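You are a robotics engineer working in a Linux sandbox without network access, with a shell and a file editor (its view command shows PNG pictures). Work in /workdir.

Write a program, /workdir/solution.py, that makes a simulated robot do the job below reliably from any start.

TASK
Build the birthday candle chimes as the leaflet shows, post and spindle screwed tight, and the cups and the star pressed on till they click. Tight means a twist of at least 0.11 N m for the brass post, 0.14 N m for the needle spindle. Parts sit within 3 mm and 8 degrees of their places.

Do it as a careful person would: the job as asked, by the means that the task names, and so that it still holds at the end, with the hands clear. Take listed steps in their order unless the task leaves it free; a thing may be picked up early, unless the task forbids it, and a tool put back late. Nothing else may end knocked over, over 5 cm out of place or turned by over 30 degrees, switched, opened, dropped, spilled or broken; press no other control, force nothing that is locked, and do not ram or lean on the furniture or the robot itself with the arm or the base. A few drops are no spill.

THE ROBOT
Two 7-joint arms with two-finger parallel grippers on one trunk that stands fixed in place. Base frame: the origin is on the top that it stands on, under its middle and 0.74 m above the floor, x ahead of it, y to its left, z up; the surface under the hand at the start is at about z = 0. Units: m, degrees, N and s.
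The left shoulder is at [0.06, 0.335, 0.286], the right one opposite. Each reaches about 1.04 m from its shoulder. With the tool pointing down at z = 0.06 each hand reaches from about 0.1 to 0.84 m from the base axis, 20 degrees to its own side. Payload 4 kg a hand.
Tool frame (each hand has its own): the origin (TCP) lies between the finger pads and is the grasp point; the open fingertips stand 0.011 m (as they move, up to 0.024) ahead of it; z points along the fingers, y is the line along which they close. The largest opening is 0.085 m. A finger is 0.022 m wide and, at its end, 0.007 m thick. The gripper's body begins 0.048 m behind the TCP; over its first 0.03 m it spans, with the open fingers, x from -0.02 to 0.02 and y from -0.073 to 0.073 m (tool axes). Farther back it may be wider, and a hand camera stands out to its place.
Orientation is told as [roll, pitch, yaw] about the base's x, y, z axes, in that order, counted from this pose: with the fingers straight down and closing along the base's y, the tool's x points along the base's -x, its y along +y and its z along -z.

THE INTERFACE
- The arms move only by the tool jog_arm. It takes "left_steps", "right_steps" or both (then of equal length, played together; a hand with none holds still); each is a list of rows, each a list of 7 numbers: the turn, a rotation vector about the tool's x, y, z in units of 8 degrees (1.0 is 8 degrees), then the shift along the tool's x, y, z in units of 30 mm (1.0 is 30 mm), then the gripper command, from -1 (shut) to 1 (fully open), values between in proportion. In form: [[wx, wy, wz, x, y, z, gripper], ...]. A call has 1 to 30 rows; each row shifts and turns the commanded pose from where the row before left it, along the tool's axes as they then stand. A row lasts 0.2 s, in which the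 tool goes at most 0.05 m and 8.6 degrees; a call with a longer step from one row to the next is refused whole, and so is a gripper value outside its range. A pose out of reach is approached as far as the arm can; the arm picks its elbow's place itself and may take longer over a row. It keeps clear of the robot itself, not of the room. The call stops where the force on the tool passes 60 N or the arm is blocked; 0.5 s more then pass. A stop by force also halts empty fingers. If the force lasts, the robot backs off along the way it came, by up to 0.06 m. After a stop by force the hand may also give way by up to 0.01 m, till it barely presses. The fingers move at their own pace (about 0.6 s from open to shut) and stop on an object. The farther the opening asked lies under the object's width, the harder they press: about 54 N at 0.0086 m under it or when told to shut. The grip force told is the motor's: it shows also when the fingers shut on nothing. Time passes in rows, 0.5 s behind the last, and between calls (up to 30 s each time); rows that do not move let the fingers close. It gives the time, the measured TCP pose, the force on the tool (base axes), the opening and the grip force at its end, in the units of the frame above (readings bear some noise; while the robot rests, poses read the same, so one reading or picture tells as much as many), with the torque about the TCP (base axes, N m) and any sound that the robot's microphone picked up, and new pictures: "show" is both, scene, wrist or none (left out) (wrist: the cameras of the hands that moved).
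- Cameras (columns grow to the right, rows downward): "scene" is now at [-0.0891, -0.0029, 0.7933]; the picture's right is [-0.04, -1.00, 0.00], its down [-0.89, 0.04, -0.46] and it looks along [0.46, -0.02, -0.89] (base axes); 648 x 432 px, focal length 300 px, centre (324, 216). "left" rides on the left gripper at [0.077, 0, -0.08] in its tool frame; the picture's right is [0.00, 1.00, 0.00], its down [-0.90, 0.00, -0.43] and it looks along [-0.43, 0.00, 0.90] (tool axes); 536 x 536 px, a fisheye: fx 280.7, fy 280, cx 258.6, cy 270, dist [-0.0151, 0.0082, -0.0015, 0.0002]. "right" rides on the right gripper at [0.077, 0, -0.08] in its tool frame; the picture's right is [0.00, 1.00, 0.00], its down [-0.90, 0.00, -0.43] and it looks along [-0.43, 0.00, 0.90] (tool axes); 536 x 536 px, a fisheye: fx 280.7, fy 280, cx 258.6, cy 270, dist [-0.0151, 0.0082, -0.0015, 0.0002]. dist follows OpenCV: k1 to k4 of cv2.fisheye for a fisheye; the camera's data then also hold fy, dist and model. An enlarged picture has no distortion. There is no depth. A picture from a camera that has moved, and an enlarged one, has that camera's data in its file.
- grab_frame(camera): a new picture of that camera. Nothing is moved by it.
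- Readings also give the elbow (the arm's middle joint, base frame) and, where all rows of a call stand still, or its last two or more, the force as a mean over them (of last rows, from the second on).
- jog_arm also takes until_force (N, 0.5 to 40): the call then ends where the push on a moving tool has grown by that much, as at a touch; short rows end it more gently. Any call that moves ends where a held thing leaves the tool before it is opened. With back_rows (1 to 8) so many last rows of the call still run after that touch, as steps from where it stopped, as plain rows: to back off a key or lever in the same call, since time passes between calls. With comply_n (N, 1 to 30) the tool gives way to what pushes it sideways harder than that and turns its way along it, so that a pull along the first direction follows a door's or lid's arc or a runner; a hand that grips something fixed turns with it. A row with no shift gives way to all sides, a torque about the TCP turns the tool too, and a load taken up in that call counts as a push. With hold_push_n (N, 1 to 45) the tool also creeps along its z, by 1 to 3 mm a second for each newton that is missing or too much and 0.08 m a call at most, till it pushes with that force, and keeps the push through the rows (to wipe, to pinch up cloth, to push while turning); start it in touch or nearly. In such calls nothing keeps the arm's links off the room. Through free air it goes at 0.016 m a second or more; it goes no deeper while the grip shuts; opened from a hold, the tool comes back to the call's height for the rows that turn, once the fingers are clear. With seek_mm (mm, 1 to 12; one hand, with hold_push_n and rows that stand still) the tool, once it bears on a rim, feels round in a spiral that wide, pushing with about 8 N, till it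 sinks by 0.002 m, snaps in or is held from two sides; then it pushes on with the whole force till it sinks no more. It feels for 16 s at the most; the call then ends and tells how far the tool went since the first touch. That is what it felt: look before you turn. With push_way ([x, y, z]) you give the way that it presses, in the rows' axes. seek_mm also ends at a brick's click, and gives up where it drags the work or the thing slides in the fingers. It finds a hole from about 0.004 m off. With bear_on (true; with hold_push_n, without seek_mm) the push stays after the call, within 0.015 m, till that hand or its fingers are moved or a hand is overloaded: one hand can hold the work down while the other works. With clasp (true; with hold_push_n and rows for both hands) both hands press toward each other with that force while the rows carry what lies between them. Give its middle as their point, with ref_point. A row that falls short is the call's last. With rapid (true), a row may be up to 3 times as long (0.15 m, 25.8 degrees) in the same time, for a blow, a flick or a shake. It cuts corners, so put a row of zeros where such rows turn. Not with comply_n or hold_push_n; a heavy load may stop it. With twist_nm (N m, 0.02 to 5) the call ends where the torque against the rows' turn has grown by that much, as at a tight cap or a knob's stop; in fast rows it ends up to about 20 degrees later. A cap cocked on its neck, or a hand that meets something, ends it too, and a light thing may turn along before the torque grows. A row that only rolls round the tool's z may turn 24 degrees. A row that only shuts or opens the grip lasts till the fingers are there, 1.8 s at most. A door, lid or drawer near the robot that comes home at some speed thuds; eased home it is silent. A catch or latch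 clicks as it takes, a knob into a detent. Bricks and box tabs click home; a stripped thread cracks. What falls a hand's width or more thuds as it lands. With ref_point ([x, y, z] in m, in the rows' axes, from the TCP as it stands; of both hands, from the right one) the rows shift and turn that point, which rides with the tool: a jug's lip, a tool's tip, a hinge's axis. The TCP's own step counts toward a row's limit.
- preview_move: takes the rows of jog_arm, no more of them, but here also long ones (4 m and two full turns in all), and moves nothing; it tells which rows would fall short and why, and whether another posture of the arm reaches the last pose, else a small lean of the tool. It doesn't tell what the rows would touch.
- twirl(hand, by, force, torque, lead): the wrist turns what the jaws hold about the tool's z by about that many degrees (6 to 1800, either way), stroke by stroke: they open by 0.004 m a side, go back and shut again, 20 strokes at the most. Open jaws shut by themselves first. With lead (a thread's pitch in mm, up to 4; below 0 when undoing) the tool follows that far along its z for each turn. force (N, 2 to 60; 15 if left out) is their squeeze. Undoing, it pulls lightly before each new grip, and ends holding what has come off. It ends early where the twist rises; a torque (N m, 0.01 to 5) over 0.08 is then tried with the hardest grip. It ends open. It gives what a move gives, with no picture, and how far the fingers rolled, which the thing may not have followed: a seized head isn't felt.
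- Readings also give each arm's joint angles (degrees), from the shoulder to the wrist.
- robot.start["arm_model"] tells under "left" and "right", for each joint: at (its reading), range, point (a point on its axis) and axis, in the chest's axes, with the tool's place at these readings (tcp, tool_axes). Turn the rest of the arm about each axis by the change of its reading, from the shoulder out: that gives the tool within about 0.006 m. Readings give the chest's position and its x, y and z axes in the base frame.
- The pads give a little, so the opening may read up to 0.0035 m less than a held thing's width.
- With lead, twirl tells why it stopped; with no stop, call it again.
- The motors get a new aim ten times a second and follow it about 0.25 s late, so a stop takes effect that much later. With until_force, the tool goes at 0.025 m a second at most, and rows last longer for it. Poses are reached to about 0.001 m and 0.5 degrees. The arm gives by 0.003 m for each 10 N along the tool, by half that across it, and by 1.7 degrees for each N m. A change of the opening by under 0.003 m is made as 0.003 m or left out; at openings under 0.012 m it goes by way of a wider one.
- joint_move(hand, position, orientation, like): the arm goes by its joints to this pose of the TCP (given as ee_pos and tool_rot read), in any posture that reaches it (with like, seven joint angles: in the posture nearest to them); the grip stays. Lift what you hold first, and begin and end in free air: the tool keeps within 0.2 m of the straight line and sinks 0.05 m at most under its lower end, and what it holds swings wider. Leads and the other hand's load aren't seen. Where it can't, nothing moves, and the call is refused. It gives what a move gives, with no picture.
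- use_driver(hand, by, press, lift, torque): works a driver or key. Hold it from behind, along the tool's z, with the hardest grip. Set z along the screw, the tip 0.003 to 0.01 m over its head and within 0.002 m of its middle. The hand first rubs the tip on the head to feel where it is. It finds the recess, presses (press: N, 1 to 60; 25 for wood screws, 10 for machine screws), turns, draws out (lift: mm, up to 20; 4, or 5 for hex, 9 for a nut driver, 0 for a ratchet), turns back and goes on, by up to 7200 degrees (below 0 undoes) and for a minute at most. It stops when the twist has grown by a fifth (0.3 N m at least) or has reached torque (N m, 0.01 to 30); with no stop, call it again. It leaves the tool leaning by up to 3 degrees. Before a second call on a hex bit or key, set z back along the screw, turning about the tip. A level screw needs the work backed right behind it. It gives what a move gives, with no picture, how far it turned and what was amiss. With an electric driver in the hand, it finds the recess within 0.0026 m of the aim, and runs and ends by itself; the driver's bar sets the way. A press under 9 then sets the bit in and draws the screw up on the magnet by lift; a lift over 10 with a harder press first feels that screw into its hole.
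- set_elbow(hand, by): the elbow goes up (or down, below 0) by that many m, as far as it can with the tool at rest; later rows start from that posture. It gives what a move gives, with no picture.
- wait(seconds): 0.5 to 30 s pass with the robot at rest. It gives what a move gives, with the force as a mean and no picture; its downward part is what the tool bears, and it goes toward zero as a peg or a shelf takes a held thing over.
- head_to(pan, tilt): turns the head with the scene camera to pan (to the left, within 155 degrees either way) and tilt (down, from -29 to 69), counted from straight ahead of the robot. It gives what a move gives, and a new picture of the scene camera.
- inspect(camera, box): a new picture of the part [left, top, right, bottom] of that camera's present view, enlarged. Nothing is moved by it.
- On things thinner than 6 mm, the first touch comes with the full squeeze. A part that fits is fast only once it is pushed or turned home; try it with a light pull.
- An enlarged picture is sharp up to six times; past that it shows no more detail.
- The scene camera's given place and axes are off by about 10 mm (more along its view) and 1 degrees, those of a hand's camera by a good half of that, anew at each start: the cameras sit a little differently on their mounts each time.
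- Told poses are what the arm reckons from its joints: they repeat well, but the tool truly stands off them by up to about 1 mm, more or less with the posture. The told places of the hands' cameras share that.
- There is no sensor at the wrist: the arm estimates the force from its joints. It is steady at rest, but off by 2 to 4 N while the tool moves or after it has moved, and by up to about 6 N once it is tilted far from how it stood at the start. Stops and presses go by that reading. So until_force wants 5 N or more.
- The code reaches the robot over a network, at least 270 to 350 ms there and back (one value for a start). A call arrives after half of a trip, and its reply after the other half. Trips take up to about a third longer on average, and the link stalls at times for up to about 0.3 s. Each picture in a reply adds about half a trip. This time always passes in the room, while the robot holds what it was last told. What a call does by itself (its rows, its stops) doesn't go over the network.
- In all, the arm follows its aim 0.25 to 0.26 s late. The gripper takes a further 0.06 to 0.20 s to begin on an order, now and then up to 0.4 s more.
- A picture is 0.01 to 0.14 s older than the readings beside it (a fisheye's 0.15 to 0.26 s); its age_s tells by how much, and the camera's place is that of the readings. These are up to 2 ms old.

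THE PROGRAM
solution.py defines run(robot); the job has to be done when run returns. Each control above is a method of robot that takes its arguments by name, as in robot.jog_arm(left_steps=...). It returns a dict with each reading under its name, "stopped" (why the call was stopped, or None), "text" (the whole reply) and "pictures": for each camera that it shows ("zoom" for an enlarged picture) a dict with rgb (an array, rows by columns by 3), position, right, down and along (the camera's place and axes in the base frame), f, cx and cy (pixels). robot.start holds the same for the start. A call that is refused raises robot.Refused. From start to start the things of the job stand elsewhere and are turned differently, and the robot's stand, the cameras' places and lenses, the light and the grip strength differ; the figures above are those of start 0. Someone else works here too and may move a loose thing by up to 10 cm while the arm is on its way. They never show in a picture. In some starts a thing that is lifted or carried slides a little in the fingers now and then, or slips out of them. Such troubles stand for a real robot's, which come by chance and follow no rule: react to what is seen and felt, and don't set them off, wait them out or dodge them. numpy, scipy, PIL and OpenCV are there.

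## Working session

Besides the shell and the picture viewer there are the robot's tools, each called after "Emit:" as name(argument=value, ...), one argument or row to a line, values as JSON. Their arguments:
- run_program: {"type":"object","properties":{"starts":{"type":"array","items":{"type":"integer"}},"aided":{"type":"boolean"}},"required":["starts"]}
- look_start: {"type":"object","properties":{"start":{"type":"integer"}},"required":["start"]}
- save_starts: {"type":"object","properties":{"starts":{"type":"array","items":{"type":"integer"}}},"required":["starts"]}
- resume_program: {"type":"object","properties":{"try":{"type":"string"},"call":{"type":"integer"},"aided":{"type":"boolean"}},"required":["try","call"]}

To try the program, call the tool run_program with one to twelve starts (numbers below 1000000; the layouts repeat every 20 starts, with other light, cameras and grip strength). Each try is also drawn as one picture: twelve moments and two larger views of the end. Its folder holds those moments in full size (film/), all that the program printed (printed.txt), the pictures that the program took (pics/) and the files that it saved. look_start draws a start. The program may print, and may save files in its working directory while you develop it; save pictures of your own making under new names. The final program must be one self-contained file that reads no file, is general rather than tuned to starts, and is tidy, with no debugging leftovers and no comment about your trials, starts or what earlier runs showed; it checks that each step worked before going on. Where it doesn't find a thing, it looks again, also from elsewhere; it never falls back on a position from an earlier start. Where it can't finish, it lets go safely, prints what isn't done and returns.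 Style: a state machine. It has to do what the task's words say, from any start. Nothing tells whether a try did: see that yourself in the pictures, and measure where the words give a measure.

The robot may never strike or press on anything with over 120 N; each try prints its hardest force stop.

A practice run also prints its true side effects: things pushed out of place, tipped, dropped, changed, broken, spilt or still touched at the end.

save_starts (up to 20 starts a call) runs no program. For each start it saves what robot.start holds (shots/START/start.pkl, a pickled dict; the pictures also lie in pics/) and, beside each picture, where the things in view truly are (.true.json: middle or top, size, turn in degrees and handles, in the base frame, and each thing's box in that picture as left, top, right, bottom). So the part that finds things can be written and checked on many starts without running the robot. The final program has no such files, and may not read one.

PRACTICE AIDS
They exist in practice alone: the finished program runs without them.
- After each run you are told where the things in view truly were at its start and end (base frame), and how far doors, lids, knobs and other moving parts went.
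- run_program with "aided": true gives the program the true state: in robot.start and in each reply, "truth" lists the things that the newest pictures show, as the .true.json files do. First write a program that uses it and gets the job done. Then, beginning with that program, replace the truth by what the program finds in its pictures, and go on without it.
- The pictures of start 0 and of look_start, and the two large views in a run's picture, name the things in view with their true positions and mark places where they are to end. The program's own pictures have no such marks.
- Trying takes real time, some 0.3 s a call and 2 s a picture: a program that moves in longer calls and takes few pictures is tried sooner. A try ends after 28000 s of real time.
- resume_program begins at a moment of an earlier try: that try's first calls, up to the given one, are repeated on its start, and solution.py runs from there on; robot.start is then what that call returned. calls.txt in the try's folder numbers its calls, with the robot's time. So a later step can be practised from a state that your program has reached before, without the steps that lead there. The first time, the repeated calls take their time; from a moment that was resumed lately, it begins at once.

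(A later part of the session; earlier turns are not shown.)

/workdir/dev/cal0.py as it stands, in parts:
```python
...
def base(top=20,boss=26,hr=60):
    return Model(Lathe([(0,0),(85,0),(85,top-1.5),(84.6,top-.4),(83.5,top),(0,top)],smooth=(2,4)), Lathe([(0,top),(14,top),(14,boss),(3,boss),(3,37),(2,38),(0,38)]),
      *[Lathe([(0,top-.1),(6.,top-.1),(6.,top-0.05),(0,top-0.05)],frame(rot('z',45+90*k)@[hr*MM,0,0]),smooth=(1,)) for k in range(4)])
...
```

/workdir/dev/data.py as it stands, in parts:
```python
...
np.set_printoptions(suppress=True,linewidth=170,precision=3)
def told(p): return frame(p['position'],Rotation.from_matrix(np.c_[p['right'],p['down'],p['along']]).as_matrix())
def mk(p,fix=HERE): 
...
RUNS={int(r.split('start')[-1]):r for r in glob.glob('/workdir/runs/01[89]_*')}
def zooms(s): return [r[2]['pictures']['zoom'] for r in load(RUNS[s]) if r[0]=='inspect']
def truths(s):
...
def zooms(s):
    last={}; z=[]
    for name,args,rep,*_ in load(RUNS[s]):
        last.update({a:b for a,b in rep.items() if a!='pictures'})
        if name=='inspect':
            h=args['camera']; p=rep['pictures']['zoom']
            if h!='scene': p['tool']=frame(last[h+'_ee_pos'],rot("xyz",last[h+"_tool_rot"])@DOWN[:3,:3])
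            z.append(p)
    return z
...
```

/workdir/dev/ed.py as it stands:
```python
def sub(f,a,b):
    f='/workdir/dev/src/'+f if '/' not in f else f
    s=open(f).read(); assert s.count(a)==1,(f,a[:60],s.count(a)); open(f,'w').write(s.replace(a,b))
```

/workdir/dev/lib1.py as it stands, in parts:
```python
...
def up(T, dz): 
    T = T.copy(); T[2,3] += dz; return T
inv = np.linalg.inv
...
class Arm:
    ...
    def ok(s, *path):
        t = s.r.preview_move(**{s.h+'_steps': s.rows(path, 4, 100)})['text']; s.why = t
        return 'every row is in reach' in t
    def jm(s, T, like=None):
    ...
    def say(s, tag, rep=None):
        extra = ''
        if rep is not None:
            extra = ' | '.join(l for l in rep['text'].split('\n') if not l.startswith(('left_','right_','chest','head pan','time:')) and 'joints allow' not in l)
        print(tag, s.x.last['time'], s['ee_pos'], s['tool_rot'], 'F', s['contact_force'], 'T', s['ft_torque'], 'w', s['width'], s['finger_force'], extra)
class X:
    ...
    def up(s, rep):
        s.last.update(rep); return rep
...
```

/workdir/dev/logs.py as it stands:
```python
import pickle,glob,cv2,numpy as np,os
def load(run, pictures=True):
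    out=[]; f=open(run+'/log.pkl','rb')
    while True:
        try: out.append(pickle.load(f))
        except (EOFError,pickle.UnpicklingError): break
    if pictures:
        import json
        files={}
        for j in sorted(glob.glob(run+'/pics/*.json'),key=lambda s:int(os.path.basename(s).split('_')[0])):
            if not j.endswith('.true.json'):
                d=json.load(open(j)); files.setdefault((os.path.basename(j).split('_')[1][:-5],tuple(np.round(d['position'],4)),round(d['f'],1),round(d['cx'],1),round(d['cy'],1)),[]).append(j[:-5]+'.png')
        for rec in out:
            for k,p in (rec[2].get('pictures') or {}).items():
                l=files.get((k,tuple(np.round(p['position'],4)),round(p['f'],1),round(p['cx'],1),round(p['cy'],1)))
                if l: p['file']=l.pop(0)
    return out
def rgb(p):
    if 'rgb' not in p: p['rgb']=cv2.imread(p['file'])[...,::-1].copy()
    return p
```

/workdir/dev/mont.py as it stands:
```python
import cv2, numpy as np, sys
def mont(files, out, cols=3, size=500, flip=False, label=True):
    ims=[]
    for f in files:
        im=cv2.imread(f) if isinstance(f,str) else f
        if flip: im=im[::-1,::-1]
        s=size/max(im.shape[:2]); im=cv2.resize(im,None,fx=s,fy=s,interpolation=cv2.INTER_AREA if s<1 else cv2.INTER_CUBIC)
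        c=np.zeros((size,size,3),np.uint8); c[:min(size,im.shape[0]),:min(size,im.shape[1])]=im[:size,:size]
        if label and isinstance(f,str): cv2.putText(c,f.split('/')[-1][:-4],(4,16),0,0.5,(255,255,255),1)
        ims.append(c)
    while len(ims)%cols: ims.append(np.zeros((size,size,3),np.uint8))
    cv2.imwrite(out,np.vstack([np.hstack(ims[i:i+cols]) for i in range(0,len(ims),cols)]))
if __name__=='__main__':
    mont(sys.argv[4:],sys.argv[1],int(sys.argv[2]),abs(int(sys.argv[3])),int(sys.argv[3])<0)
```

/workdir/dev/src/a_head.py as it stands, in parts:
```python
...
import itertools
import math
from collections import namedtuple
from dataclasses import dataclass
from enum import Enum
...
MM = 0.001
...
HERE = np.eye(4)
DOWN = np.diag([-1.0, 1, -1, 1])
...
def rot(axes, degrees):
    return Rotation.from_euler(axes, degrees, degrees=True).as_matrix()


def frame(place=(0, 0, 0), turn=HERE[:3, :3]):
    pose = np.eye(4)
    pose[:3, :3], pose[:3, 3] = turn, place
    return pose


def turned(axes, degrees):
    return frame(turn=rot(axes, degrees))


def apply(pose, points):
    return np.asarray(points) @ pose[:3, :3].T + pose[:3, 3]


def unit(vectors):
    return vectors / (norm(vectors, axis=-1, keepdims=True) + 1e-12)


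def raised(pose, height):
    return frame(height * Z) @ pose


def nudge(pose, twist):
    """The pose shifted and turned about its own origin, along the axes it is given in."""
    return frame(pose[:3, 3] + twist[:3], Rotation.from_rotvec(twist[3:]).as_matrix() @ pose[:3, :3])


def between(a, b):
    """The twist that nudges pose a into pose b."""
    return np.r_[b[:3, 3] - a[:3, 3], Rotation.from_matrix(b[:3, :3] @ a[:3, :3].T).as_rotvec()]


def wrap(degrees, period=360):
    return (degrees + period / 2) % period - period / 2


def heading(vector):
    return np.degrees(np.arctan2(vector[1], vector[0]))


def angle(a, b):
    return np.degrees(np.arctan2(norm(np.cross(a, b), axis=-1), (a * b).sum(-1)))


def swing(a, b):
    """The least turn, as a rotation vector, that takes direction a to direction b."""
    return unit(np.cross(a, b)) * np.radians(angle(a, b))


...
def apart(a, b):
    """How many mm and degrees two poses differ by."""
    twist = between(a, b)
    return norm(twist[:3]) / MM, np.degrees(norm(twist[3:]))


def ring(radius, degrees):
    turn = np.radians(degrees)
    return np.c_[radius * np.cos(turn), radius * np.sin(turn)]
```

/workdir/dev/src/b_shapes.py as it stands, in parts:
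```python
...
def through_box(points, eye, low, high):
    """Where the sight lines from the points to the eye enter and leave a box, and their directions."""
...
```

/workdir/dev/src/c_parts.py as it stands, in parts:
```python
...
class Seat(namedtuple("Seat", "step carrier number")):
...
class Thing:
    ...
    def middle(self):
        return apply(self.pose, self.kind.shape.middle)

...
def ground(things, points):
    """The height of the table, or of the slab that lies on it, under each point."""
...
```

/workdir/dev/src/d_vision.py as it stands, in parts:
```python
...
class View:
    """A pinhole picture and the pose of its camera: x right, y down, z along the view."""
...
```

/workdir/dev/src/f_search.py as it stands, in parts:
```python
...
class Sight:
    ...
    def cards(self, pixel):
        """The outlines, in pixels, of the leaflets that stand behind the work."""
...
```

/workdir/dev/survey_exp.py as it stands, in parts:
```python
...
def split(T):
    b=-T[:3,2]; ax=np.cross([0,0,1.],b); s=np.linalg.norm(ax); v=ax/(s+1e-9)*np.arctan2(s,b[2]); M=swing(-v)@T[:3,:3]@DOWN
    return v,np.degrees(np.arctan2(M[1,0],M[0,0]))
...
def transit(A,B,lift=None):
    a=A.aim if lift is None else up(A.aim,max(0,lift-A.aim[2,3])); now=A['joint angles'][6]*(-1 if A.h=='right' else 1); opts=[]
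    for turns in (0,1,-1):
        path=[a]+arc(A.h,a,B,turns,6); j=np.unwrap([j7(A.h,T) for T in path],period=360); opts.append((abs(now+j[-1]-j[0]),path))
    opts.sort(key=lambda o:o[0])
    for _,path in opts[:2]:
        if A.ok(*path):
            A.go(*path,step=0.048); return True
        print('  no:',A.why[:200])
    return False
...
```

View /tmp/a.png

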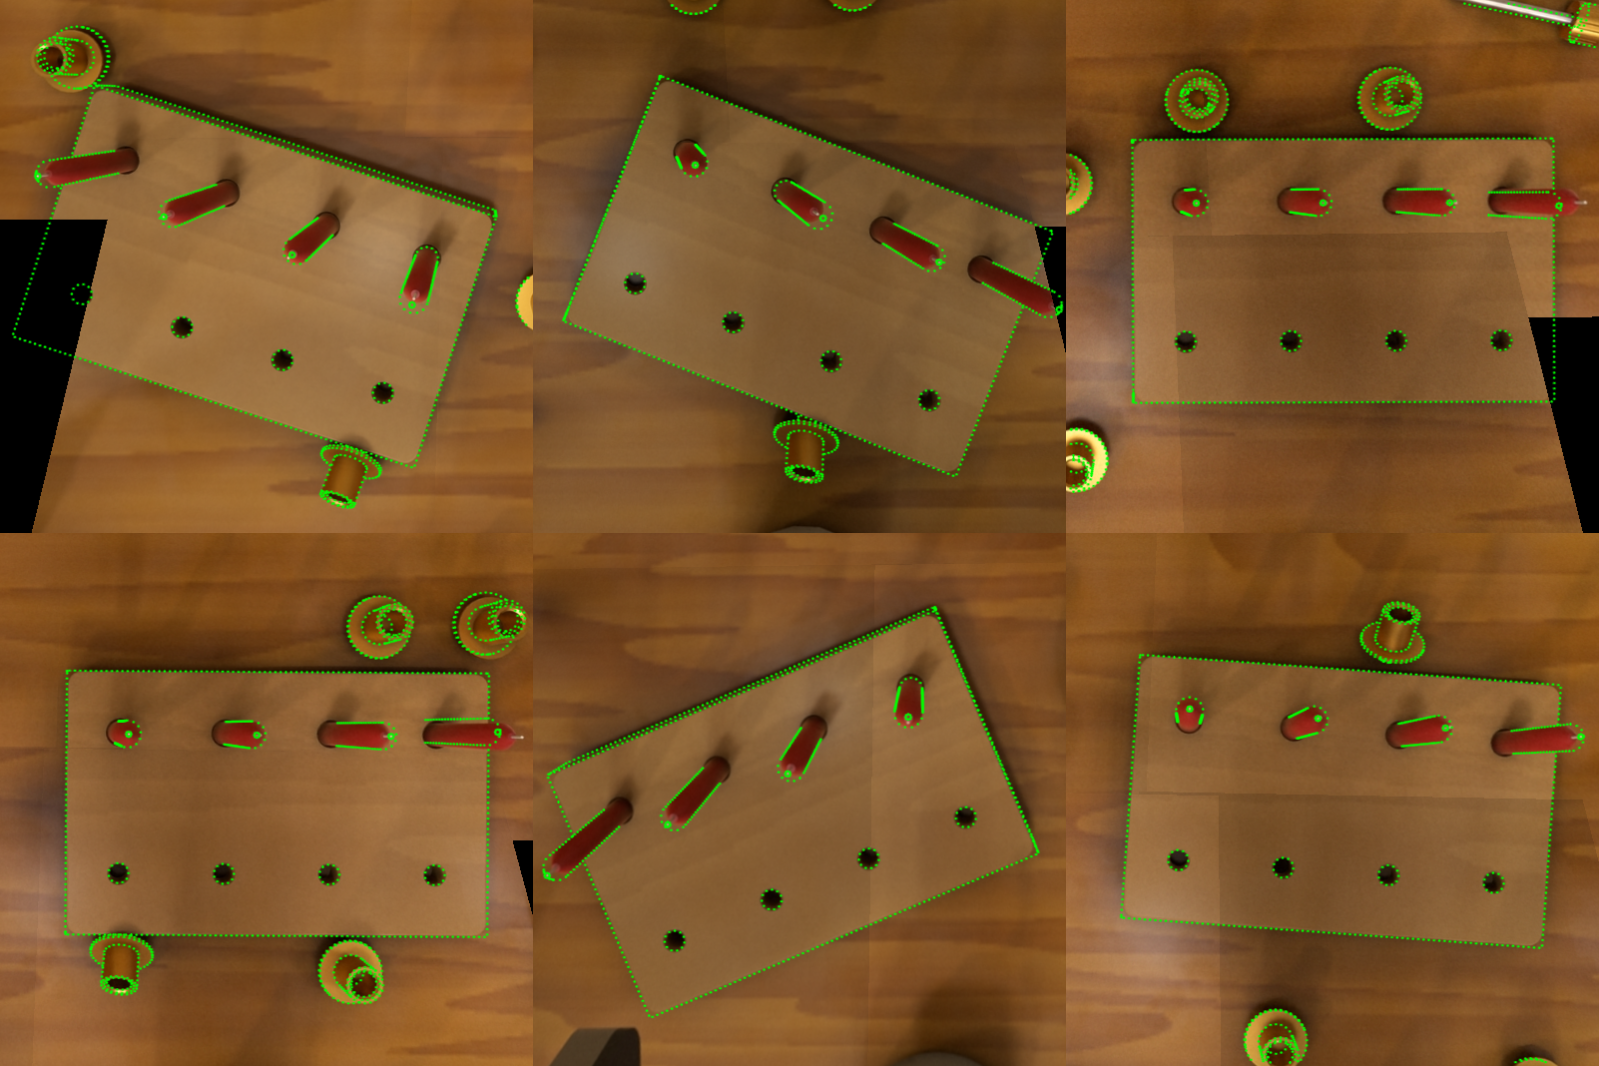

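```bash
cd /workdir; cat > dev/src/g_hand.py <<'E'


# The hands

class Trouble(Exception):
    """Something did not go as planned."""


def fingertip(opening):
    """How many mm the fingertips stand ahead of the TCP."""
    return np.interp(opening, [21, 38, 60, 85], [23.5, 22.7, 19.1, 10.9])


class Hand:
    """Boxes in the tool's frame that hold the hand between two openings, its load and all that is behind them.

    A box is given by its least and greatest x, its least and greatest y to either side, and its front.
    """

    def __init__(self, closed, opened, load=None):
        inner, outer, tip = closed / 2, opened / 2, fingertip(closed)
        boxes = [(-11, 11, inner, outer + 7.5, tip), (-7.5, 7.5, inner, outer + 14, tip - 6.5),
                 (-14, 14, inner, outer + 32, tip - 38), (-22, 22, -77, 77, -46),
                 (-58, 102, -20, 20, -78), (-42, 42, -42, 42, -95), (-47, 82, -52, 52, -126)]
        self.boxes = np.array(boxes, np.float32) * MM
        if load is not None:
            (left, _, _), (right, side, front) = load.min(0), np.maximum(load, load * [1, -1, 1]).max(0)
            self.boxes = np.vstack([self.boxes, np.float32([left, right, -side, side, front])])
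        self.corners = np.array([(x, side * y, box[4]) for box in self.boxes
                                 for x in box[:2] for y in box[2:4] for side in (1, -1)])

    def corners_at(self, tools):
        return self.corners @ np.swapaxes(tools[..., :3, :3], -1, -2) + tools[..., None, :3, 3]

    def gaps(self, tools, points):
        """For each pose of the tool, how far the nearest of the points lies outside the boxes."""
        gaps, points = [], np.float32(points.T)
        for some in np.array_split(np.float32(tools), len(tools) // 20 + 1):
            x, y, z = np.moveaxis(np.swapaxes(some[:, :3, :3], 1, 2) @ (points - some[:, :3, 3:]), 1, 0)
            y = np.abs(y)
            outside = (functools.reduce(np.maximum, (x0 - x, x - x1, y0 - y, y - y1, z - front))
                       for x0, x1, y0, y1, front in self.boxes)
            gaps.append(functools.reduce(np.minimum, outside).min(1, initial=1))
        return np.concatenate(gaps)

    def hides(self, points, eye):
        hidden = np.zeros(len(points), bool)
        for (x0, x1, y0, y1, front), side in itertools.product(self.boxes[:4], (1, -1)):
            near, far, _ = through_box(points, eye, np.array([x0 - MM, side * (y0 - MM / 2), -0.08]),
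                                       np.array([x1 + MM, side * (y1 + MM), front + MM]))
            hidden |= far > near
        return hidden


def crowding(margin):
    """No cost from a margin of 1 upward, and an endless one where there is no margin."""
    return np.where(margin > 0, 2 * (1 - np.minimum(margin, 1)) ** 2, np.inf)


def lean_and_yaw(tool):
    lean = swing(-Z, tool[:3, 2])
    return lean, heading(Rotation.from_rotvec(-lean).apply(-tool[:3, 0]))


def stepped(start, end, shift, turn):
    """Poses on the straight way to the end, at most so many mm and degrees apart."""
    twist, (far, round_) = between(start, end), apart(start, end)
    count = max(1, math.ceil(far / shift), math.ceil(round_ / turn))
    return [nudge(start, twist * k / count) for k in range(1, count + 1)]


class Arm:
    UPPER, FORE, HAND = 0.421, 0.3145, 0.3095
    CRUISE = 0.125

    def __init__(self, robot, side):
        self.robot, self.side, self.sign = robot, side, 1 if side == "left" else -1
        self.shoulder = np.array([0.06, 0.335 * self.sign, 0.286])
        self.home = frame([0.3, 0.55 * self.sign, 0.34]) @ turned("z", 180) @ DOWN
        self.opening, self.load, self.held, self.snapped, self.calibrated = 85, None, None, False, False
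        self.note(robot.start)
        self.lens = robot.start["pictures"][side]
        axes = Rotation.from_matrix(np.transpose([self.lens[axis] for axis in ("right", "down", "along")]))
        self.told_camera = self.camera = inv(self.pose) @ frame(self.lens["position"], axes.as_matrix())

    def note(self, reply):
        """Takes in a reply's readings."""
        def reading(name):
            return np.array(reply[f"{self.side}_{name}"], float)

        self.pose = frame(reading("ee_pos"), rot("xyz", reading("tool_rot"))) @ DOWN
        self.width, self.squeeze = reading("width") / MM, reading("finger_force")
        self.force, self.torque = reading("contact_force"), reading("ft_torque")
        self.roll = self.sign * reading("joint angles")[6]
        self.snapped |= bool(re.search(r"heard:.*(snap|click)", reply.get("text", "")))
        if self.load:
            self.load.pose = self.pose @ self.held
            if not self.holds(self.load.kind.grip):
                lost, self.load = self.load, None
                raise Trouble(f"the {lost.kind.name} has left the fingers")

    def holds(self, grip):
        return self.squeeze > 5 and abs(self.width - grip.width) < 3

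    def take(self, part):
        """Counts the part as held. Closing has centred it between the fingers."""
        grip = part.kind.grip
        self.load, self.held = part, inv(self.pose) @ part.pose
        self.held[1, 3] -= apply(self.held, (grip.low + grip.high) / 2 * MM * Z)[1]

    @property
    def hand(self):
        return Hand(self.width, self.width, apply(self.held, self.load.kind.shape.points) if self.load else None)

    # Moving

    def row(self, turn=(0, 0, 0), shift=(0, 0, 0), opening=None):
        grip = (self.opening if opening is None else opening) / 42.5 - 1
        return [float(value) for value in (*np.divide(turn, 8), *np.divide(shift, 30), grip)]

    def rows(self, path, shift, turn):
        poses = [self.pose]
        for end in path:
            poses += stepped(poses[-1], end, shift, turn)
        twists = (between(HERE, inv(a) @ b) for a, b in zip(poses, poses[1:]))
        return [self.row(np.degrees(twist[3:]), twist[:3] / MM) for twist in twists]

    def jog(self, rows, **options):
        """Plays the rows. Tells why they were stopped, if they were."""
        for first in range(0, len(rows), 30):
            reply = self.robot.jog_arm(**{f"{self.side}_steps": rows[first:first + 30]}, **options)
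            self.note(reply)
            if reply["stopped"]:
                return reply["stopped"]
        return None

    def move(self, *path, pace=46):
        stopped = self.jog(self.rows(path, pace, 8.3))
        if stopped or max(apart(self.pose, path[-1])) > 5:
            raise Trouble(f"the {self.side} hand did not get there: {stopped or 'it fell short'}")

    def feel(self, goal, pace, force):
        """Goes toward the goal till the tool touches something. Tells whether it did."""
        return bool(self.jog(self.rows([goal], pace, 2), until_force=force))

    def push(self, force, **options):
        """Presses straight down."""
        self.jog([self.row()] * 5, hold_push_n=force, push_way=(-self.pose[2, :3]).tolist(), **options)

    def open_to(self, opening):
        if opening != self.opening:
            self.opening = opening
            self.jog([self.row()])

    def let_go(self, opening):
        self.load = None
        self.open_to(opening)

    def back_off(self, distance):
        self.move(self.pose @ at(0, 0, -distance), pace=15)

    def twist_about(self, axis):
        """The torque on the resting tool about an upright axis through the point."""
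        return (self.torque + np.cross(self.pose[:3, 3] - axis, self.force))[2]

    # Finding the way

    def wrist(self, tools):
        return tools[..., :3, 3] - self.HAND * tools[..., :3, 2] - self.shoulder

    def wrist_angles(self, tools):
        """How far the wrist is bent and rolled when the elbow is up."""
        wrist = self.wrist(tools)
        reach, way = norm(wrist, axis=-1, keepdims=True), unit(wrist)
        along = (self.UPPER ** 2 - self.FORE ** 2 + reach ** 2) / (2 * reach)
        forearm = wrist - along * way - unit(Z - way * way[..., 2:]) * np.sqrt(np.maximum(self.UPPER ** 2 - along ** 2, 0))
        hinge = np.cross(tools[..., :3, 2], forearm)
        return angle(forearm, tools[..., :3, 2]), heading([(hinge * tools[..., :3, k]).sum(-1) for k in (1, 0)])

    def strain(self, tools):
        """How awkward each pose of the tool is for the arm; endless where it is out of reach."""
        wrist, (bend, roll) = self.wrist(tools), self.wrist_angles(tools)
        reach = norm(wrist, axis=-1)
        margins = [(reach - 0.25) / 0.06, (0.73 - reach) / 0.07, (112 - bend) / 25, bend / 30, (165 - abs(roll)) / 45,
                   (norm(wrist[..., :2], axis=-1) - 0.04) / 0.12,
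                   (wrist[..., 0] + np.maximum(self.sign * wrist[..., 1] - 0.1, 0)) / 0.15]
        return crowding(np.array(margins)).sum(0)

    def arc(self, start, end):
        """Poses that carry the wrist round the shoulder, turning the way that keeps its roll in range."""
        (lean, yaw), (last_lean, last_yaw) = lean_and_yaw(start), lean_and_yaw(end)
        first, last = (complex(*self.wrist(pose)[:2]) for pose in (start, end))
        arcs = []
        for turn in wrap(last_yaw - yaw) + np.array([0, 360, -360]):
            poses = []
            for share in np.linspace(0, 1, 9):
                leaning = Rotation.from_rotvec(lean + share * (last_lean - lean)).as_matrix()
                pose = frame(turn=leaning @ rot("z", yaw + share * turn)) @ DOWN
                wrist = first * (last / first) ** share
                pose[:3, 3] = self.shoulder + [wrist.real, wrist.imag, 0] + self.HAND * pose[:3, 2]
                pose[2, 3] = start[2, 3] + share * (end[2, 3] - start[2, 3])
                poses.append(pose)
            rolls = np.unwrap(self.wrist_angles(np.array(poses))[1], period=360)
            arcs.append((abs(self.roll + rolls[-1] - rolls[0]) + abs(turn) / 20, poses))
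        return np.array(min(arcs, key=lambda arc: arc[0])[1])

    def way_up(self, tool, obstacles):
        """The pose, or one behind it, from which the hand can rise clear of things."""
        backs = [tool @ at(0, 0, -distance) for distance in (0, 30, 60, 100)]
        for pose in backs:
            column = np.array([raised(pose, height) for height in np.arange(0.01, 0.2, 0.02)])
            if self.hand.gaps(column, obstacles).min() > 0.008 or angle(tool[:3, 2], -Z) < 3:
                return pose
        return backs[-1]

    def way(self, goal, obstacles):
        """Poses that lead up, over the things and down to the goal."""
        start, end, hand = self.way_up(self.pose, obstacles), self.way_up(goal, obstacles), self.hand
        arc = self.arc(start, end)
        arc[:, 2, 3] += np.maximum(self.CRUISE - hand.corners_at(arc)[..., 2].min(1), 0)
        for height in np.arange(0.1, 0.44, 0.02):
            arc[:, 2, 3] = np.maximum(arc[:, 2, 3], height)
            poses = np.array([pose for a, b in zip(arc, arc[1:]) for pose in stepped(a, b, 25, 12)] + [arc[0]])
            if hand.gaps(poses, obstacles[obstacles[:, 2] > 0.09]).min() > 0.015:
                break
        path = [self.pose]
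        for pose in start, *arc, end, goal:
            if max(apart(path[-1], pose)) > 12 or pose is goal:
                path.append(pose)
        return path[1:]

    def reaches(self, *path):
        try:
            preview = self.robot.preview_move(**{f"{self.side}_steps": self.rows(path, 1000, 90)})
        except self.robot.Refused:
            return False
        return "every row is in reach" in preview["text"]

    def unwind(self, obstacles):
        """Brings the arm back into its elbow-up posture, high above the table."""
        high = self.way_up(self.pose, obstacles)
        self.jog(self.rows([high, raised(high, max(0, 0.38 - high[2, 3]))], 46, 8.3))
        place = self.shoulder * [1, 1, 0] + [0.28, 0, 0.4]
        self.note(self.robot.joint_move(hand=self.side, position=place.tolist(), orientation=[0, 0, 180],
                                        like=[0, 20, 0, 90, 0, 70, 0]))

    def travel(self, goal, obstacles):
        path = self.way(goal, obstacles)
        if not self.reaches(*path):
            self.unwind(obstacles)
            path = self.way(goal, obstacles)
            if not self.reaches(*path):
                raise Trouble(f"the {self.side} arm finds no way there")
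        self.move(*path)

    # Looking

    def vantages(self, spot, distance, slant=0):
        """Poses of the upright tool from all round that put the camera so far from the spot, the easiest first."""
        camera = self.camera[:3, 3] + distance * rot("y", -slant) @ -Z
        tools = np.array([frame(spot) @ turned("z", yaw) @ DOWN @ frame(-camera * [1, 1, 1]) for yaw in range(0, 360, 20)])
        return tools[np.argsort(self.strain(tools) + abs(self.wrist_angles(tools)[1] - self.roll) / 200)]

    def look(self, spot, span):
        """An enlarged picture of what lies about the spot."""
        local = apply(inv(self.pose @ self.camera), spot)
        rays = (local[:2] + ring(span / 2 * math.sqrt(2), [45, 135, 225, 315])) / max(local[2], 0.02)
        pixels = unit(rays) * np.arctan(norm(rays, axis=1, keepdims=True)) * self.lens["f"] + (self.lens["cx"], self.lens["cy"])
        size = min(self.lens["rgb"].shape[:2])
        half = int(np.clip(np.abs(pixels - pixels.mean(0)).mean(), size / 12, size / 2))
        column, row = np.clip(pixels.mean(0), half, size - half).astype(int).tolist()
        reply = self.robot.inspect(camera=self.side, box=[column - half, row - half, column + half, row + half])
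        picture = reply["pictures"]["zoom"]
        return View(picture["rgb"], self.pose @ self.camera, picture["f"], (picture["cx"] - 0.5, picture["cy"] - 0.5),
                    [(Hand(self.width, self.width), self.pose)])
E
python - <<'E'
import sys; sys.path.insert(0,'/workdir/dev')
from ed import sub
sub('a_head.py','import math\n','import math\nimport re\n')
sub('g_hand.py','''        camera = self.camera[:3, 3] + distance * rot("y", -slant) @ -Z
        tools = np.array([frame(spot) @ turned("z", yaw) @ DOWN @ frame(-camera * [1, 1, 1]) for yaw in range(0, 360, 20)])
''','''        seen = self.camera[:3, 3] + distance * rot("y", -slant) @ Z
        tools = np.array([frame(spot) @ turned("z", yaw) @ DOWN @ frame(-seen) for yaw in range(0, 360, 20)])
''')
sub('g_hand.py',"self.told_camera = self.camera =","self.camera =")
E
cat > dev/src/h_plan.py <<'E'


# Planning grasps

ROOM = 9  # how many mm wider than a part the fingers open
NEAR = 35  # how many mm short of a part the hand stops for a last look
TURNS = np.arange(0, 360, 15)
SLANTS = range(-30, 91, 15)


def grasp(grip, turn, slant, across, depth):
    """The tool's pose in a part's frame.

    The tool is turned about the part's axis and slanted from it. The middle of the gripped
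    stretch lies so many mm across the pads and so deep between them.
    """
    return (at(0, 0, (grip.low + grip.high) / 2) @ turned("yz", [slant, turn]) @ DOWN
            @ at(-across, 0, depth - fingertip(grip.width)))


def from_the_top(grip, turn):
    return grasp(grip, turn, 0, 0, (grip.high - grip.low) / 2)


@functools.cache
def grasps(kind, slants):
    """The tool's poses in the part's frame by turn and style, and what each costs for being a poor hold."""
    grip, points = kind.grip, kind.shape.points
    stretch = np.linspace(grip.low, grip.high, 20)[:, None] * MM * Z
    styles, costs = [], []
    for slant, across, depth in itertools.product(slants, (0, -4, 4, -7.5, 7.5), (3, 4.5, 6.5, 9, 12)):
        style = grasp(grip, 0, slant, across, depth)
        x, _, z = apply(inv(style), stretch).T / MM
        inset = np.minimum(11 - np.abs(x), fingertip(grip.width) - z)
        covered = np.clip(inset / 4, 0, 1).mean() * max(1, (grip.high - grip.low) / 16)
        if covered > 0.3:
            styles.append(style)
            costs.append(2 * max(0, 1 - covered) + (across / 12) ** 2 + 0.3 * (slant < 0))
    tools = np.array([turned("z", turn) for turn in TURNS])[:, None] @ styles
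    hand, gaps = Hand(grip.width + 6, grip.width + ROOM), np.full(tools.shape[:2], -1.0)
    for row, turn in enumerate(TURNS):
        if turn in grip.turns:
            own = apply(turned("z", -turn), points)
            own[np.abs(own[:, 1]) < (grip.width / 2 + 0.3) * MM, 1] = 0
            gaps[row] = hand.gaps(np.array(styles), own) if kind.period or not row else gaps[0]
    return tools, costs + crowding((gaps - 0.3 * MM) / (2 * MM))


class Surroundings:
    """What the hand has to keep clear of."""

    def __init__(self, things, cards):
        self.things = things
        points = np.vstack([np.zeros((0, 3)), *(thing.points for thing in things)])
        self.sides = np.array([points[:, 1].min(initial=0) - 0.02, points[:, 1].max(initial=0) + 0.02])
        self.points = np.vstack([points[points[:, 2] > 2 * MM], cards])
        self.coarse = self.points[np.unique(np.round(self.points / 0.008), axis=0, return_index=True)[1]]

    def near(self, spot):
        """The points that a hand at the spot could meet: all close ones, and fewer of the tall far ones."""
        distances = norm(self.coarse - spot, axis=1)
        far = (distances > 0.05) & (distances < 0.3) & (self.coarse[:, 2] > max(0.026, spot[2] - 0.04))
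        return np.vstack([self.points[norm(self.points - spot, axis=1) < 0.055], self.coarse[far]])

    def costs(self, arm, grip, tools, costs=0):
        """What it costs to have the hand on a part at each of the poses; endless where it cannot be.

        Nothing is known of the table beyond the kit's sides, so the hand keeps high there if it can.
        """
        hand, lean = Hand(grip.width, grip.width + ROOM), angle(tools[..., :3, 2], -Z)
        corners = hand.corners_at(tools)
        beyond = np.maximum(self.sides[0] - corners[..., 1], corners[..., 1] - self.sides[1]) * (corners[..., 2] < 0.14)
        costs = (costs + arm.strain(tools) + np.where(lean < 80, (lean / 50) ** 2, np.inf)
                 + (beyond.max(-1).clip(0) / 0.05) ** 2 + ((0.08 - corners[..., 0].min(-1)).clip(0) / 0.05) ** 2)
        gaps = corners[..., 2].min(-1)
        hopeful = (gaps > 0) & (costs < costs.min() + 8)
        if hopeful.any():
            spot = apply(tools[hopeful][costs[hopeful].argmin()], 0.015 * Z)
            heights = corners[hopeful][..., 2] - ground(self.things, corners[hopeful])
            gaps[hopeful] = np.minimum(heights.min(-1), hand.gaps(tools[hopeful], self.near(spot)))
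        return costs + crowding(hopeful * (gaps - MM) / (4 * MM))


def best_apart(costs, tools, count):
    """The indices of up to so many cheap poses, no two of them turned nearly alike."""
    costs = costs.copy()
    for _ in range(count):
        best = np.unravel_index(costs.argmin(), costs.shape)
        if np.isfinite(costs[best]):
            yield best
            costs[(tools[..., :3, :3] * tools[best][:3, :3]).sum((-1, -2)) > 1 + 2 * math.cos(math.radians(25))] = np.inf


def spins(kind):
    """Which turns about its axis a part may have in its seat."""
    return TURNS % 90 == 0 if kind.period else TURNS >= 0


def plans(arm, part, seat, around):
    """Grasps that suit both where the part lies and its seat, the best first, each with the tool's pose at the seat."""
    tools, costs = grasps(part.kind, SLANTS)
    picks, places = part.pose @ tools, seat.pose @ tools
    picking = around.costs(arm, part.kind.grip, picks, costs)
    placing = around.costs(arm, part.kind.grip, places, np.where(np.isfinite(picking.min(0)), 0, np.inf))
    first, last = arm.wrist_angles(picks)[1], arm.wrist_angles(places)[1]
    both = picking[:, None] + placing + (abs(first - arm.roll)[:, None] + abs(last - first[:, None])) / 400
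    turns = np.arange(len(TURNS))
    both[~spins(part.kind)[turns - turns[:, None]]] = np.inf
    for turn, style in best_apart(both.min(1), picks, 5):
        yield tools[turn, style], places[both[turn, :, style].argmin(), style]
E
cat > /tmp/p1.py <<'E'
exec(open('/workdir/dev/data.py').read())
import time
from multiprocessing import Pool
R=pickle.load(open('/workdir/dev/found.pkl','rb')); K={k.name:k for k in (BASE,BRACKET,WHEEL,POST,CANDLE,BELL,CUP,SPINDLE,STAR,BOARD,RACK)}
class Rb: start=pickle.load(open('/workdir/shots/0/start.pkl','rb'))
def work(s):
    T=[Thing(K[n],p.copy()) for n,p in R[s][0]]; cards=R[s][1]; base=T[0]; arms=[Arm(Rb,'left'),Arm(Rb,'right')]; out=f'{s:2d}'; t0=time.time()
    for t in T:
        if not t.kind.period:
            ax=t.pose[:3,2]; t.pose=frame(t.pose[:3,3],rot('yz',[angle(ax,Z),heading(ax)]))
    for a in arms: a.roll=0
    for step in STEPS:
        out+=' |'+step.kind.name[:3]
        for seat in [Seat(step,c,n) for c in T if c.kind is step.carrier for n in range(len(step.places))]:
            part=[t for t in T if t.kind is step.kind and not t.seat][0]; around=Surroundings([t for t in T if t is not part],cards)
            order=sorted(arms,key=lambda a:max(norm((p-a.shoulder)[:2]) for p in (part.middle,base.middle))); res='-NONE'; pose=seat.pose
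            for k,a in enumerate(order):
                P=next(plans(a,part,seat,around),None)
                if P:
                    g,pl=P; pk=part.pose@g; c=[around.costs(a,part.kind.grip,x[None])[0] for x in (pk,pl)]; pose=pl@inv(g)
                    res=' '+('*' if k else '')+a.side[0]+('%.0f/%.0f'%(angle(pk[:3,2],-Z),angle(pl[:3,2],-Z)) if max(angle(pk[:3,2],-Z),angle(pl[:3,2],-Z))>5 else '')+('(%.1f,%.1f)'%tuple(c) if max(c)>1.5 else ''); break
            out+=res; part.seat=seat; part.pose=pose if step.kind.period else seat.pose
    return out+f' {time.time()-t0:.0f}s'
if __name__=='__main__':
    with Pool(2) as pool:
        for o in pool.imap(work,sorted(R)): print(o,flush=True)
E
OMP_NUM_THREADS=1 timeout 578 python /tmp/p1.py
```

```text
 1 |pos r |cup l l r r20/30(1.8,0.4) |can r l r r |bra *l(1.2,2.0) |spi *l22/75(0.9,3.9) |bel r *l(2.0,0.0) |whe r7/0 |sta *l22/75(1.4,3.9) 9s
 2 |pos r15/15 |cup-NONE-NONE r15/15 l30/30 |can l l l r5/0 |bra *l(0.6,2.0) |spi-NONE |bel-NONE-NONE |whe r |sta-NONE 7s
 3 |pos r |cup l l15/15 l l49/60(1.4,3.7) |can l l15/15 l15/15 l15/15 |bra r(1.7,2.0) |spi l22/75(0.3,5.5) |bel r r30/30 |whe r7/0 |sta-NONE 6s
 4 |pos r |cup-NONE l15/15 l l30/30 |can l l15/15 l l |bra r(1.1,2.1) |spi l42/60(1.2,4.4) |bel-NONE-NONE |whe r7/0 |sta r27/60(0.3,3.1) 6s
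 5 |pos r |cup l30/30 l-NONE l30/30(8.4,0.4) |can l15/15 l l15/15 l |bra r(2.7,2.0) |spi-NONE |bel r-NONE |whe r |sta r36/60(1.3,4.2) 6s
 6 |pos r |cup l30/30 l30/30 l l30/30 |can l l l l |bra *l(0.0,2.0) |spi r37/60(0.5,2.6) |bel *l(2.2,0.0) r |whe r23/30(7.5,0.4) |sta-NONE 7s
 7 |pos r |cup l30/30 l l r |can l l l l |bra r(1.9,2.0) |spi r47/45(4.3,3.4) |bel-NONE-NONE |whe r7/0 |sta-NONE 7s
 8 |pos r |cup l30/30 l-NONE l30/30 |can l l l l |bra r(1.1,2.0) |spi-NONE |bel-NONE r(3.8,0.0) |whe r7/0 |sta r37/60(1.2,3.3) 5s
 9 |pos r |cup l30/30 l l30/30 l15/15 |can l l l l |bra r(0.5,2.0) |spi-NONE |bel *l(2.2,0.0)-NONE |whe r7/0(4.4,0.0) |sta-NONE 5s
10 |pos r15/15 |cup r15/15 l l30/30(1.5,0.4) r |can l l r20/15 l15/15 |bra *l(0.1,2.0) |spi r37/75(0.7,5.3) |bel r(2.1,0.0)-NONE |whe r7/0 |sta-NONE 6s
11 |pos r |cup l30/30 l l15/15 l22/60(1.3,2.7) |can l l l l |bra *l(0.0,2.0) |spi-NONE |bel-NONE-NONE |whe r7/0 |sta-NONE 6s
12 |pos r |cup l15/15 l30/30 r l30/30 |can l l l l |bra *l(0.0,2.0) |spi r42/60(1.3,2.6) |bel-NONE r14/15 |whe r5/0 |sta-NONE 7s
13 |pos r |cup l-NONE l l31/45(1.7,2.2) |can l l l l |bra r(2.2,2.0) |spi r22/75(0.3,5.5) |bel-NONE r3/30(0.2,1.8) |whe r7/0 |sta-NONE 6s
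14 |pos r |cup l15/15 l15/15 l l15/15 |can l l l l |bra r(0.4,2.0) |spi r35/60(0.5,2.3) |bel *l11/15-NONE |whe r |sta-NONE 7s
15 |pos r |cup-NONE l30/30 l l30/30(2.0,0.4) |can l l l l |bra r(0.8,2.0) |spi l22/75(2.5,4.1) |bel r(2.5,0.0)-NONE |whe r7/0 |sta-NONE 6s
16 |pos r |cup l-NONE l l30/30 |can l l l l |bra r(0.9,2.0) |spi-NONE |bel r r(4.6,0.0) |whe r |sta-NONE 7s
17 |pos r |cup l l r15/15 l30/30(1.5,0.4) |can r r r15/15 r |bra *l(2.0,2.0) |spi r48/60(1.0,3.6) |bel r(3.5,0.2)-NONE |whe r7/0 |sta-NONE 6s
18 |pos l |cup l30/30 l l30/30 l30/30 |can l l l l |bra l(0.2,2.0) |spi l22/75(1.7,5.5) |bel l-NONE |whe r23/30(3.5,0.4) |sta-NONE 6s
```

```bash
cd /workdir; python - <<'E'
import sys; sys.path.insert(0,'/workdir/dev')
from ed import sub
f='h_plan.py'
sub(f,"(0, -4, 4, -7.5, 7.5), (3, 4.5, 6.5, 9, 12))","(0, -4, 4, -7, 7, -9, 9), (2, 3, 4.5, 6, 8, 12))")
sub(f,"crowding(hopeful * (gaps - MM) / (4 * MM))","crowding(hopeful * (gaps - 0.7 * MM) / (3.5 * MM))")
sub(f,'''        gaps = corners[..., 2].min(-1)
        hopeful = (gaps > 0) & (costs < costs.min() + 8)
''','''        gaps = corners[..., 2].min(-1)
        hopeful = (gaps > 0) & np.isfinite(costs)
''')
E
OMP_NUM_THREADS=1 timeout 578 python /tmp/p1.py
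```

```text
 1 |pos r |cup l l r r20/30(1.8,0.4) |can r l r r |bra r30/30(1.8,1.2) |spi r37/60(1.6,3.5) |bel r r15/15 |whe r7/0 |sta *l22/75(1.3,3.7) 13s
 2 |pos r15/15 |cup-NONE-NONE r15/15 l30/30 |can l l l r5/0 |bra *l |spi r43/60(1.8,3.3) |bel *l(1.7,0.0)-NONE |whe r |sta-NONE 11s
 3 |pos r |cup l l15/15 l l49/60(1.3,3.7) |can l l15/15 l15/15 l15/15 |bra r15/15 |spi l22/75(0.2,5.9) |bel r r30/30(0.4,2.2) |whe r7/0 |sta r37/60(5.2,3.0) 9s
 4 |pos r |cup-NONE l15/15 l l30/30 |can l l15/15 l l |bra r15/15 |spi l42/60(0.9,4.2) |bel r30/30(4.5,0.4)-NONE |whe r7/0 |sta r27/60(0.3,3.0) 9s
 5 |pos r |cup l30/30 l-NONE l30/30(8.4,0.4) |can l15/15 l l15/15 l |bra r15/15 |spi-NONE |bel r r15/15(3.1,0.1) |whe r |sta r36/60(1.4,4.0) 10s
 6 |pos r |cup l30/30 l30/30 l l30/30 |can l l l l |bra r30/30(0.4,2.1) |spi r37/60(0.5,2.5) |bel r30/30(3.6,0.4) r |whe r23/30(7.4,0.4) |sta-NONE 10s
 7 |pos r |cup l30/30 l l r |can l l l l |bra r15/15 |spi r32/60(1.3,3.4) |bel r30/30(2.5,0.4) r15/15 |whe r7/0 |sta-NONE 10s
 8 |pos r |cup l30/30 l-NONE l30/30 |can l l l l |bra r15/15 |spi-NONE |bel-NONE r15/15 |whe r7/0 |sta r37/60(1.1,3.2) 9s
 9 |pos r |cup l30/30 l l30/30 l15/15 |can l l l l |bra r |spi-NONE |bel r30/30(1.8,0.4) r15/15(1.6,0.1) |whe r9/15(3.8,0.1) |sta-NONE 9s
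10 |pos r15/15 |cup r15/15 l l30/30(1.5,0.4) r |can l l r20/15 l15/15 |bra *l |spi-NONE |bel r r |whe r7/0 |sta-NONE 10s
11 |pos r |cup l30/30 l l15/15 l22/60(1.3,2.7) |can l l l l |bra r30/30(0.4,2.1) |spi-NONE |bel-NONE-NONE |whe r7/0 |sta-NONE 12s
12 |pos r |cup l15/15 l30/30 r l30/30 |can l l l l |bra r30/30 |spi r42/60(1.0,2.6) |bel-NONE r14/15 |whe r5/0 |sta-NONE 13s
13 |pos r |cup l-NONE l l31/45(1.7,2.2) |can l l l l |bra r15/15 |spi r22/75(0.2,3.6) |bel-NONE r3/30 |whe r7/0 |sta-NONE 11s
14 |pos r |cup l15/15 l15/15 l l15/15 |can l l l l |bra r |spi r47/45 |bel *l11/15-NONE |whe r |sta r37/60(4.6,2.4) 13s
15 |pos r |cup-NONE l30/30 l l30/30(2.0,0.4) |can l l l l |bra r |spi l37/60(0.6,4.4) |bel r-NONE |whe r7/0 |sta-NONE 11s
16 |pos r |cup l-NONE l l30/30 |can l l l l |bra r |spi-NONE |bel r r(3.6,0.0) |whe r |sta-NONE 14s
17 |pos r |cup l l r15/15 l30/30(1.5,0.4) |can r r r15/15 r |bra r30/30(0.8,2.1) |spi r48/60(0.9,3.5) |bel r(1.6,0.2)-NONE |whe r7/0 |sta-NONE 11s
18 |pos l |cup l30/30 l l30/30 l30/30 |can l l l l |bra l |spi l37/60(1.4,4.3) |bel l-NONE |whe r23/30(3.5,0.4) |sta-NONE 12s
```

```bash
cd /workdir; cat > /tmp/p2.py <<'E'
exec(open('/tmp/p1.py').read().split('def work')[0])
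def diag(s,name,idx=None):
    T=[Thing(K[n],p.copy()) for n,p in R[s][0]]; cards=R[s][1]; base=T[0]; arms=[Arm(Rb,'left'),Arm(Rb,'right')]
    for t in T:
        if not t.kind.period:
            ax=t.pose[:3,2]; t.pose=frame(t.pose[:3,3],rot('yz',[angle(ax,Z),heading(ax)]))
    for step in STEPS:
        for seat in [Seat(step,c,n) for c in T if c.kind is step.carrier for n in range(len(step.places))]:
            part=[t for t in T if t.kind is step.kind and not t.seat][0]
            if step.kind.name==name:
                around=Surroundings([t for t in T if t is not part],cards); tools,costs=grasps(part.kind,SLANTS); o=f'{s} {name} {part.middle} tilt {angle(part.pose[:3,2],Z):.0f} head {heading(part.pose[:3,2]):.0f} base {base.middle[:2]}'
                for a in arms:
                    a.roll=0; pk=part.pose@tools; pl=seat.pose@tools; c1=around.costs(a,part.kind.grip,pk,costs); c2=around.costs(a,part.kind.grip,pl)
                    c0=Surroundings([t for t in T if t is not part],cards[:0]).costs(a,part.kind.grip,pk,costs)
                    o+=f'\n    {a.side} strain {np.min(a.strain(pk)+costs):.1f} pick {c1.min():.1f} nocards {c0.min():.1f} place {c2.min():.1f} both {(c1.min(0)+c2.min(0)).min():.1f}'
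                    sl=np.round(angle(tools[0,:,:3,2],-Z)); o+='  pick slants '+str(np.unique(sl[np.isfinite(c1.min(0))]).astype(int))+' place '+str(np.unique(sl[np.isfinite(c2.min(0))]).astype(int))
                if next(plans(arms[0],part,seat,around),None) is None and next(plans(arms[1],part,seat,around),None) is None: print(o)
            part.seat=seat; part.pose=seat.pose
for a in [(2,'cup'),(4,'cup'),(5,'cup'),(8,'cup'),(4,'bell'),(11,'bell'),(15,'bell'),(5,'spindle'),(8,'spindle'),(9,'spindle'),(6,'star'),(7,'star'),(9,'star'),(10,'star')]: diag(*a)
E
OMP_NUM_THREADS=1 timeout 578 python /tmp/p2.py
```

```text
2 cup [0.362 0.143 0.017] tilt 0 head -143 base [ 0.219 -0.096]
    left strain 0.2 pick inf nocards inf place 0.0 both inf  pick slants [] place [ 0 15 30 45 60]
    right strain 0.1 pick inf nocards inf place 0.0 both inf  pick slants [] place [ 0 15 30 45 60 75]
2 cup [0.426 0.147 0.017] tilt 0 head -68 base [ 0.219 -0.096]
    left strain 0.1 pick inf nocards inf place 0.1 both inf  pick slants [] place [ 0 15 30 45 60 75]
    right strain 0.1 pick inf nocards inf place 0.1 both inf  pick slants [] place [ 0 15 30]
4 cup [0.418 0.384 0.017] tilt 0 head 115 base [0.176 0.052]
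    left strain 0.2 pick inf nocards inf place 0.1 both inf  pick slants [] place [ 0 15 30 60 75]
    right strain 0.6 pick inf nocards inf place 0.0 both inf  pick slants [] place [ 0 15 30 45 60 75]
5 cup [0.418 0.293 0.017] tilt 0 head -141 base [0.254 0.047]
    left strain 0.2 pick inf nocards inf place 0.0 both inf  pick slants [] place [ 0 15 30 45 60]
    right strain 0.4 pick inf nocards inf place 0.0 both inf  pick slants [] place [ 0 15 30 45 60]
8 cup [0.44  0.304 0.015] tilt 41 head -2 base [0.257 0.051]
    left strain 0.1 pick inf nocards inf place 0.0 both inf  pick slants [] place [ 0 15 30 45 60 75]
    right strain 0.3 pick inf nocards inf place 0.0 both inf  pick slants [] place [ 0 15 30 45 60 75]
4 bell [ 0.19  -0.188  0.01 ] tilt 0 head 176 base [0.176 0.052]
    left strain 0.0 pick inf nocards inf place 0.1 both inf  pick slants [] place [ 0 15 30]
    right strain 0.3 pick inf nocards inf place 0.1 both inf  pick slants [] place [ 0 15 30 60]
11 bell [ 0.19  -0.315  0.01 ] tilt 0 head 89 base [ 0.286 -0.029]
    left strain 0.0 pick inf nocards inf place 0.0 both inf  pick slants [] place [ 0 15 30 45 60 75]
    right strain 0.5 pick inf nocards inf place 0.0 both inf  pick slants [] place [ 0 15 30 45 60 75]
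11 bell [ 0.167 -0.399  0.01 ] tilt 0 head -30 base [ 0.286 -0.029]
    left strain 0.0 pick inf nocards inf place 0.0 both inf  pick slants [] place [ 0 15 30 45 60]
    right strain 0.6 pick inf nocards inf place 0.0 both inf  pick slants [] place [ 0 15 30 45 60 75]
15 bell [ 0.188 -0.222  0.01 ] tilt 0 head 178 base [0.253 0.027]
    left strain 0.0 pick inf nocards inf place 0.0 both inf  pick slants [] place [ 0 15 30 45 60]
    right strain 0.3 pick inf nocards inf place 0.0 both inf  pick slants [] place [ 0 15 30 45 60]
5 spindle [ 0.138 -0.107  0.008] tilt 97 head -52 base [0.254 0.047]
    left strain 0.0 pick inf nocards inf place 0.0 both inf  pick slants [] place [ 0 15 30 45 60 75]
    right strain 0.0 pick inf nocards inf place 0.0 both inf  pick slants [] place [ 0 15 30 45 60]
8 spindle [ 0.169 -0.229  0.008] tilt 97 head 20 base [0.257 0.051]
    left strain 0.0 pick 4.2 nocards 4.2 place 0.0 both inf  pick slants [90] place [ 0 15 30 45 60 75]
    right strain 0.0 pick inf nocards inf place 0.0 both inf  pick slants [] place [ 0 15 30 45 60 75]
9 spindle [ 0.403 -0.194  0.018] tilt 102 head -107 base [0.193 0.045]
    left strain 0.0 pick 0.1 nocards 0.1 place 0.0 both inf  pick slants [75 90] place [ 0 15 30 45 60 75]
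    right strain 0.0 pick 0.4 nocards 0.4 place 0.0 both inf  pick slants [75 90] place [ 0 15 30 45 60 75]
6 star [ 0.206 -0.07   0.006] tilt 97 head -24 base [ 0.359 -0.06 ]
    left strain 0.0 pick inf nocards inf place 0.0 both inf  pick slants [] place [ 0 15 30 45 60 75]
    right strain 0.0 pick inf nocards inf place 0.0 both inf  pick slants [] place [ 0 15 30 45 60 75]
7 star [ 0.451 -0.272  0.018] tilt 97 head 105 base [ 0.314 -0.05 ]
    left strain 0.1 pick inf nocards inf place 0.0 both inf  pick slants [] place [ 0 15 30 45 60 75]
    right strain 0.0 pick inf nocards inf place 0.0 both inf  pick slants [] place [ 0 15 30 45 60 75]
9 star [ 0.411 -0.05   0.006] tilt 97 head -84 base [0.193 0.045]
    left strain 0.0 pick inf nocards inf place 0.0 both inf  pick slants [] place [ 0 15 30 45 60 75]
    right strain 0.0 pick inf nocards inf place 0.0 both inf  pick slants [] place [ 0 15 30 45 60 75]
10 star [ 0.199 -0.532  0.006] tilt 96 head 143 base [ 0.239 -0.099]
    left strain 3.6 pick inf nocards inf place 0.0 both inf  pick slants [] place [ 0 15 30 45 60 75]
    right strain inf pick inf nocards inf place 0.0 both inf  pick slants [] place [ 0 15 30 45 60 75]
```

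```bash
cd /workdir; cat > /tmp/p3.py <<'E'
exec(open('/tmp/p1.py').read().split('def work')[0])
def d(s,name,xy):
    T=[Thing(K[n],p.copy()) for n,p in R[s][0]]; part=min([t for t in T if t.kind.name==name],key=lambda t:norm(t.middle[:2]-xy)); g=part.kind.grip; hand=Hand(g.width,g.width+9)
    tools,costs=grasps(part.kind,SLANTS); pk=(frame(part.pose[:3,3])@tools)[np.isfinite(costs)]; O=[t for t in T if t is not part]
    c=hand.corners_at(pk); print(s,name,len(pk),'ground',(c[...,2]-ground(O,c)).min(-1).max(),[(t.kind.name,round(float(hand.gaps(pk,t.points).max()*1e3),1)) for t in O if norm(t.middle-part.middle)<0.25], [(t.kind.name,t.pose[:2,3],round(heading(t.pose[:,0]))) for t in O if t.kind in SLABS])
d(4,'cup',(0.418,0.384)); d(4,'bell',(0.19,-0.188)); d(11,'bell',(0.167,-0.399))
E
OMP_NUM_THREADS=1 timeout 578 python /tmp/p3.py
```

```text
4 cup 4608 ground 0.021505257803812412 [('candle', 49.9), ('candle', 119.1), ('candle', 70.3), ('candle', 167.0), ('rack', 21.1), ('cup', 73.1), ('cup', 92.5), ('cup', 200.3), ('spindle', 165.4)] [('base', array([0.176, 0.052]), 24), ('board', array([ 0.265, -0.161]), -87), ('rack', array([0.36 , 0.301]), -90)]
4 bell 8832 ground 0.001983415608106824 [('base', 153.3), ('bracket', 61.8), ('board', 35.9), ('post', 161.4), ('bell', 152.8), ('star', 194.6)] [('base', array([0.176, 0.052]), 24), ('board', array([ 0.265, -0.161]), -87), ('rack', array([0.36 , 0.301]), -90)]
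11 bell 8832 ground 0.002005004890563992 [('bracket', 120.4), ('board', 67.6), ('bell', 66.9), ('spindle', 116.7)] [('base', array([ 0.286, -0.029]), 3), ('board', array([ 0.269, -0.274]), -86), ('rack', array([0.36 , 0.201]), -90)]
```

```bash
cd /workdir; cat > /tmp/p3.py <<'E'
exec(open('/tmp/p1.py').read().split('def work')[0])
def d(s,name,xy,side):
    T=[Thing(K[n],p.copy()) for n,p in R[s][0]]; part=min([t for t in T if t.kind.name==name],key=lambda t:norm(t.middle[:2]-xy)); g=part.kind.grip; hand=Hand(g.width,g.width+9)
    tools,costs=grasps(part.kind,SLANTS); pk=frame(part.pose[:3,3])@tools; O=[t for t in T if t is not part]; a=Arm(Rb,side)
    A=Surroundings(O,R[s][1]); c=A.costs(a,g,pk,costs); print(c.min(),np.isfinite(c).sum(), np.isfinite(costs).sum(), len(R[s][1]), R[s][1].min(0))
    pts=A.near(part.middle); print(len(pts),hand.gaps(pk[np.isfinite(costs)],pts).max())
d(4,'cup',(0.418,0.384),'left'); d(4,'bell',(0.19,-0.188),'right'); d(11,'bell',(0.167,-0.399),'right')
E
OMP_NUM_THREADS=1 timeout 578 python /tmp/p3.py
```

```text
0.18384502874916775 1212 4608 2033 [ 0.51  -0.165  0.   ]
748 0.021100797
3.742795136560832 29 8832 2033 [ 0.51  -0.165  0.   ]
432 0.03742505
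4.2491476082068695 9 8832 2432 [ 0.503 -0.23   0.   ]
305 0.12038309
```

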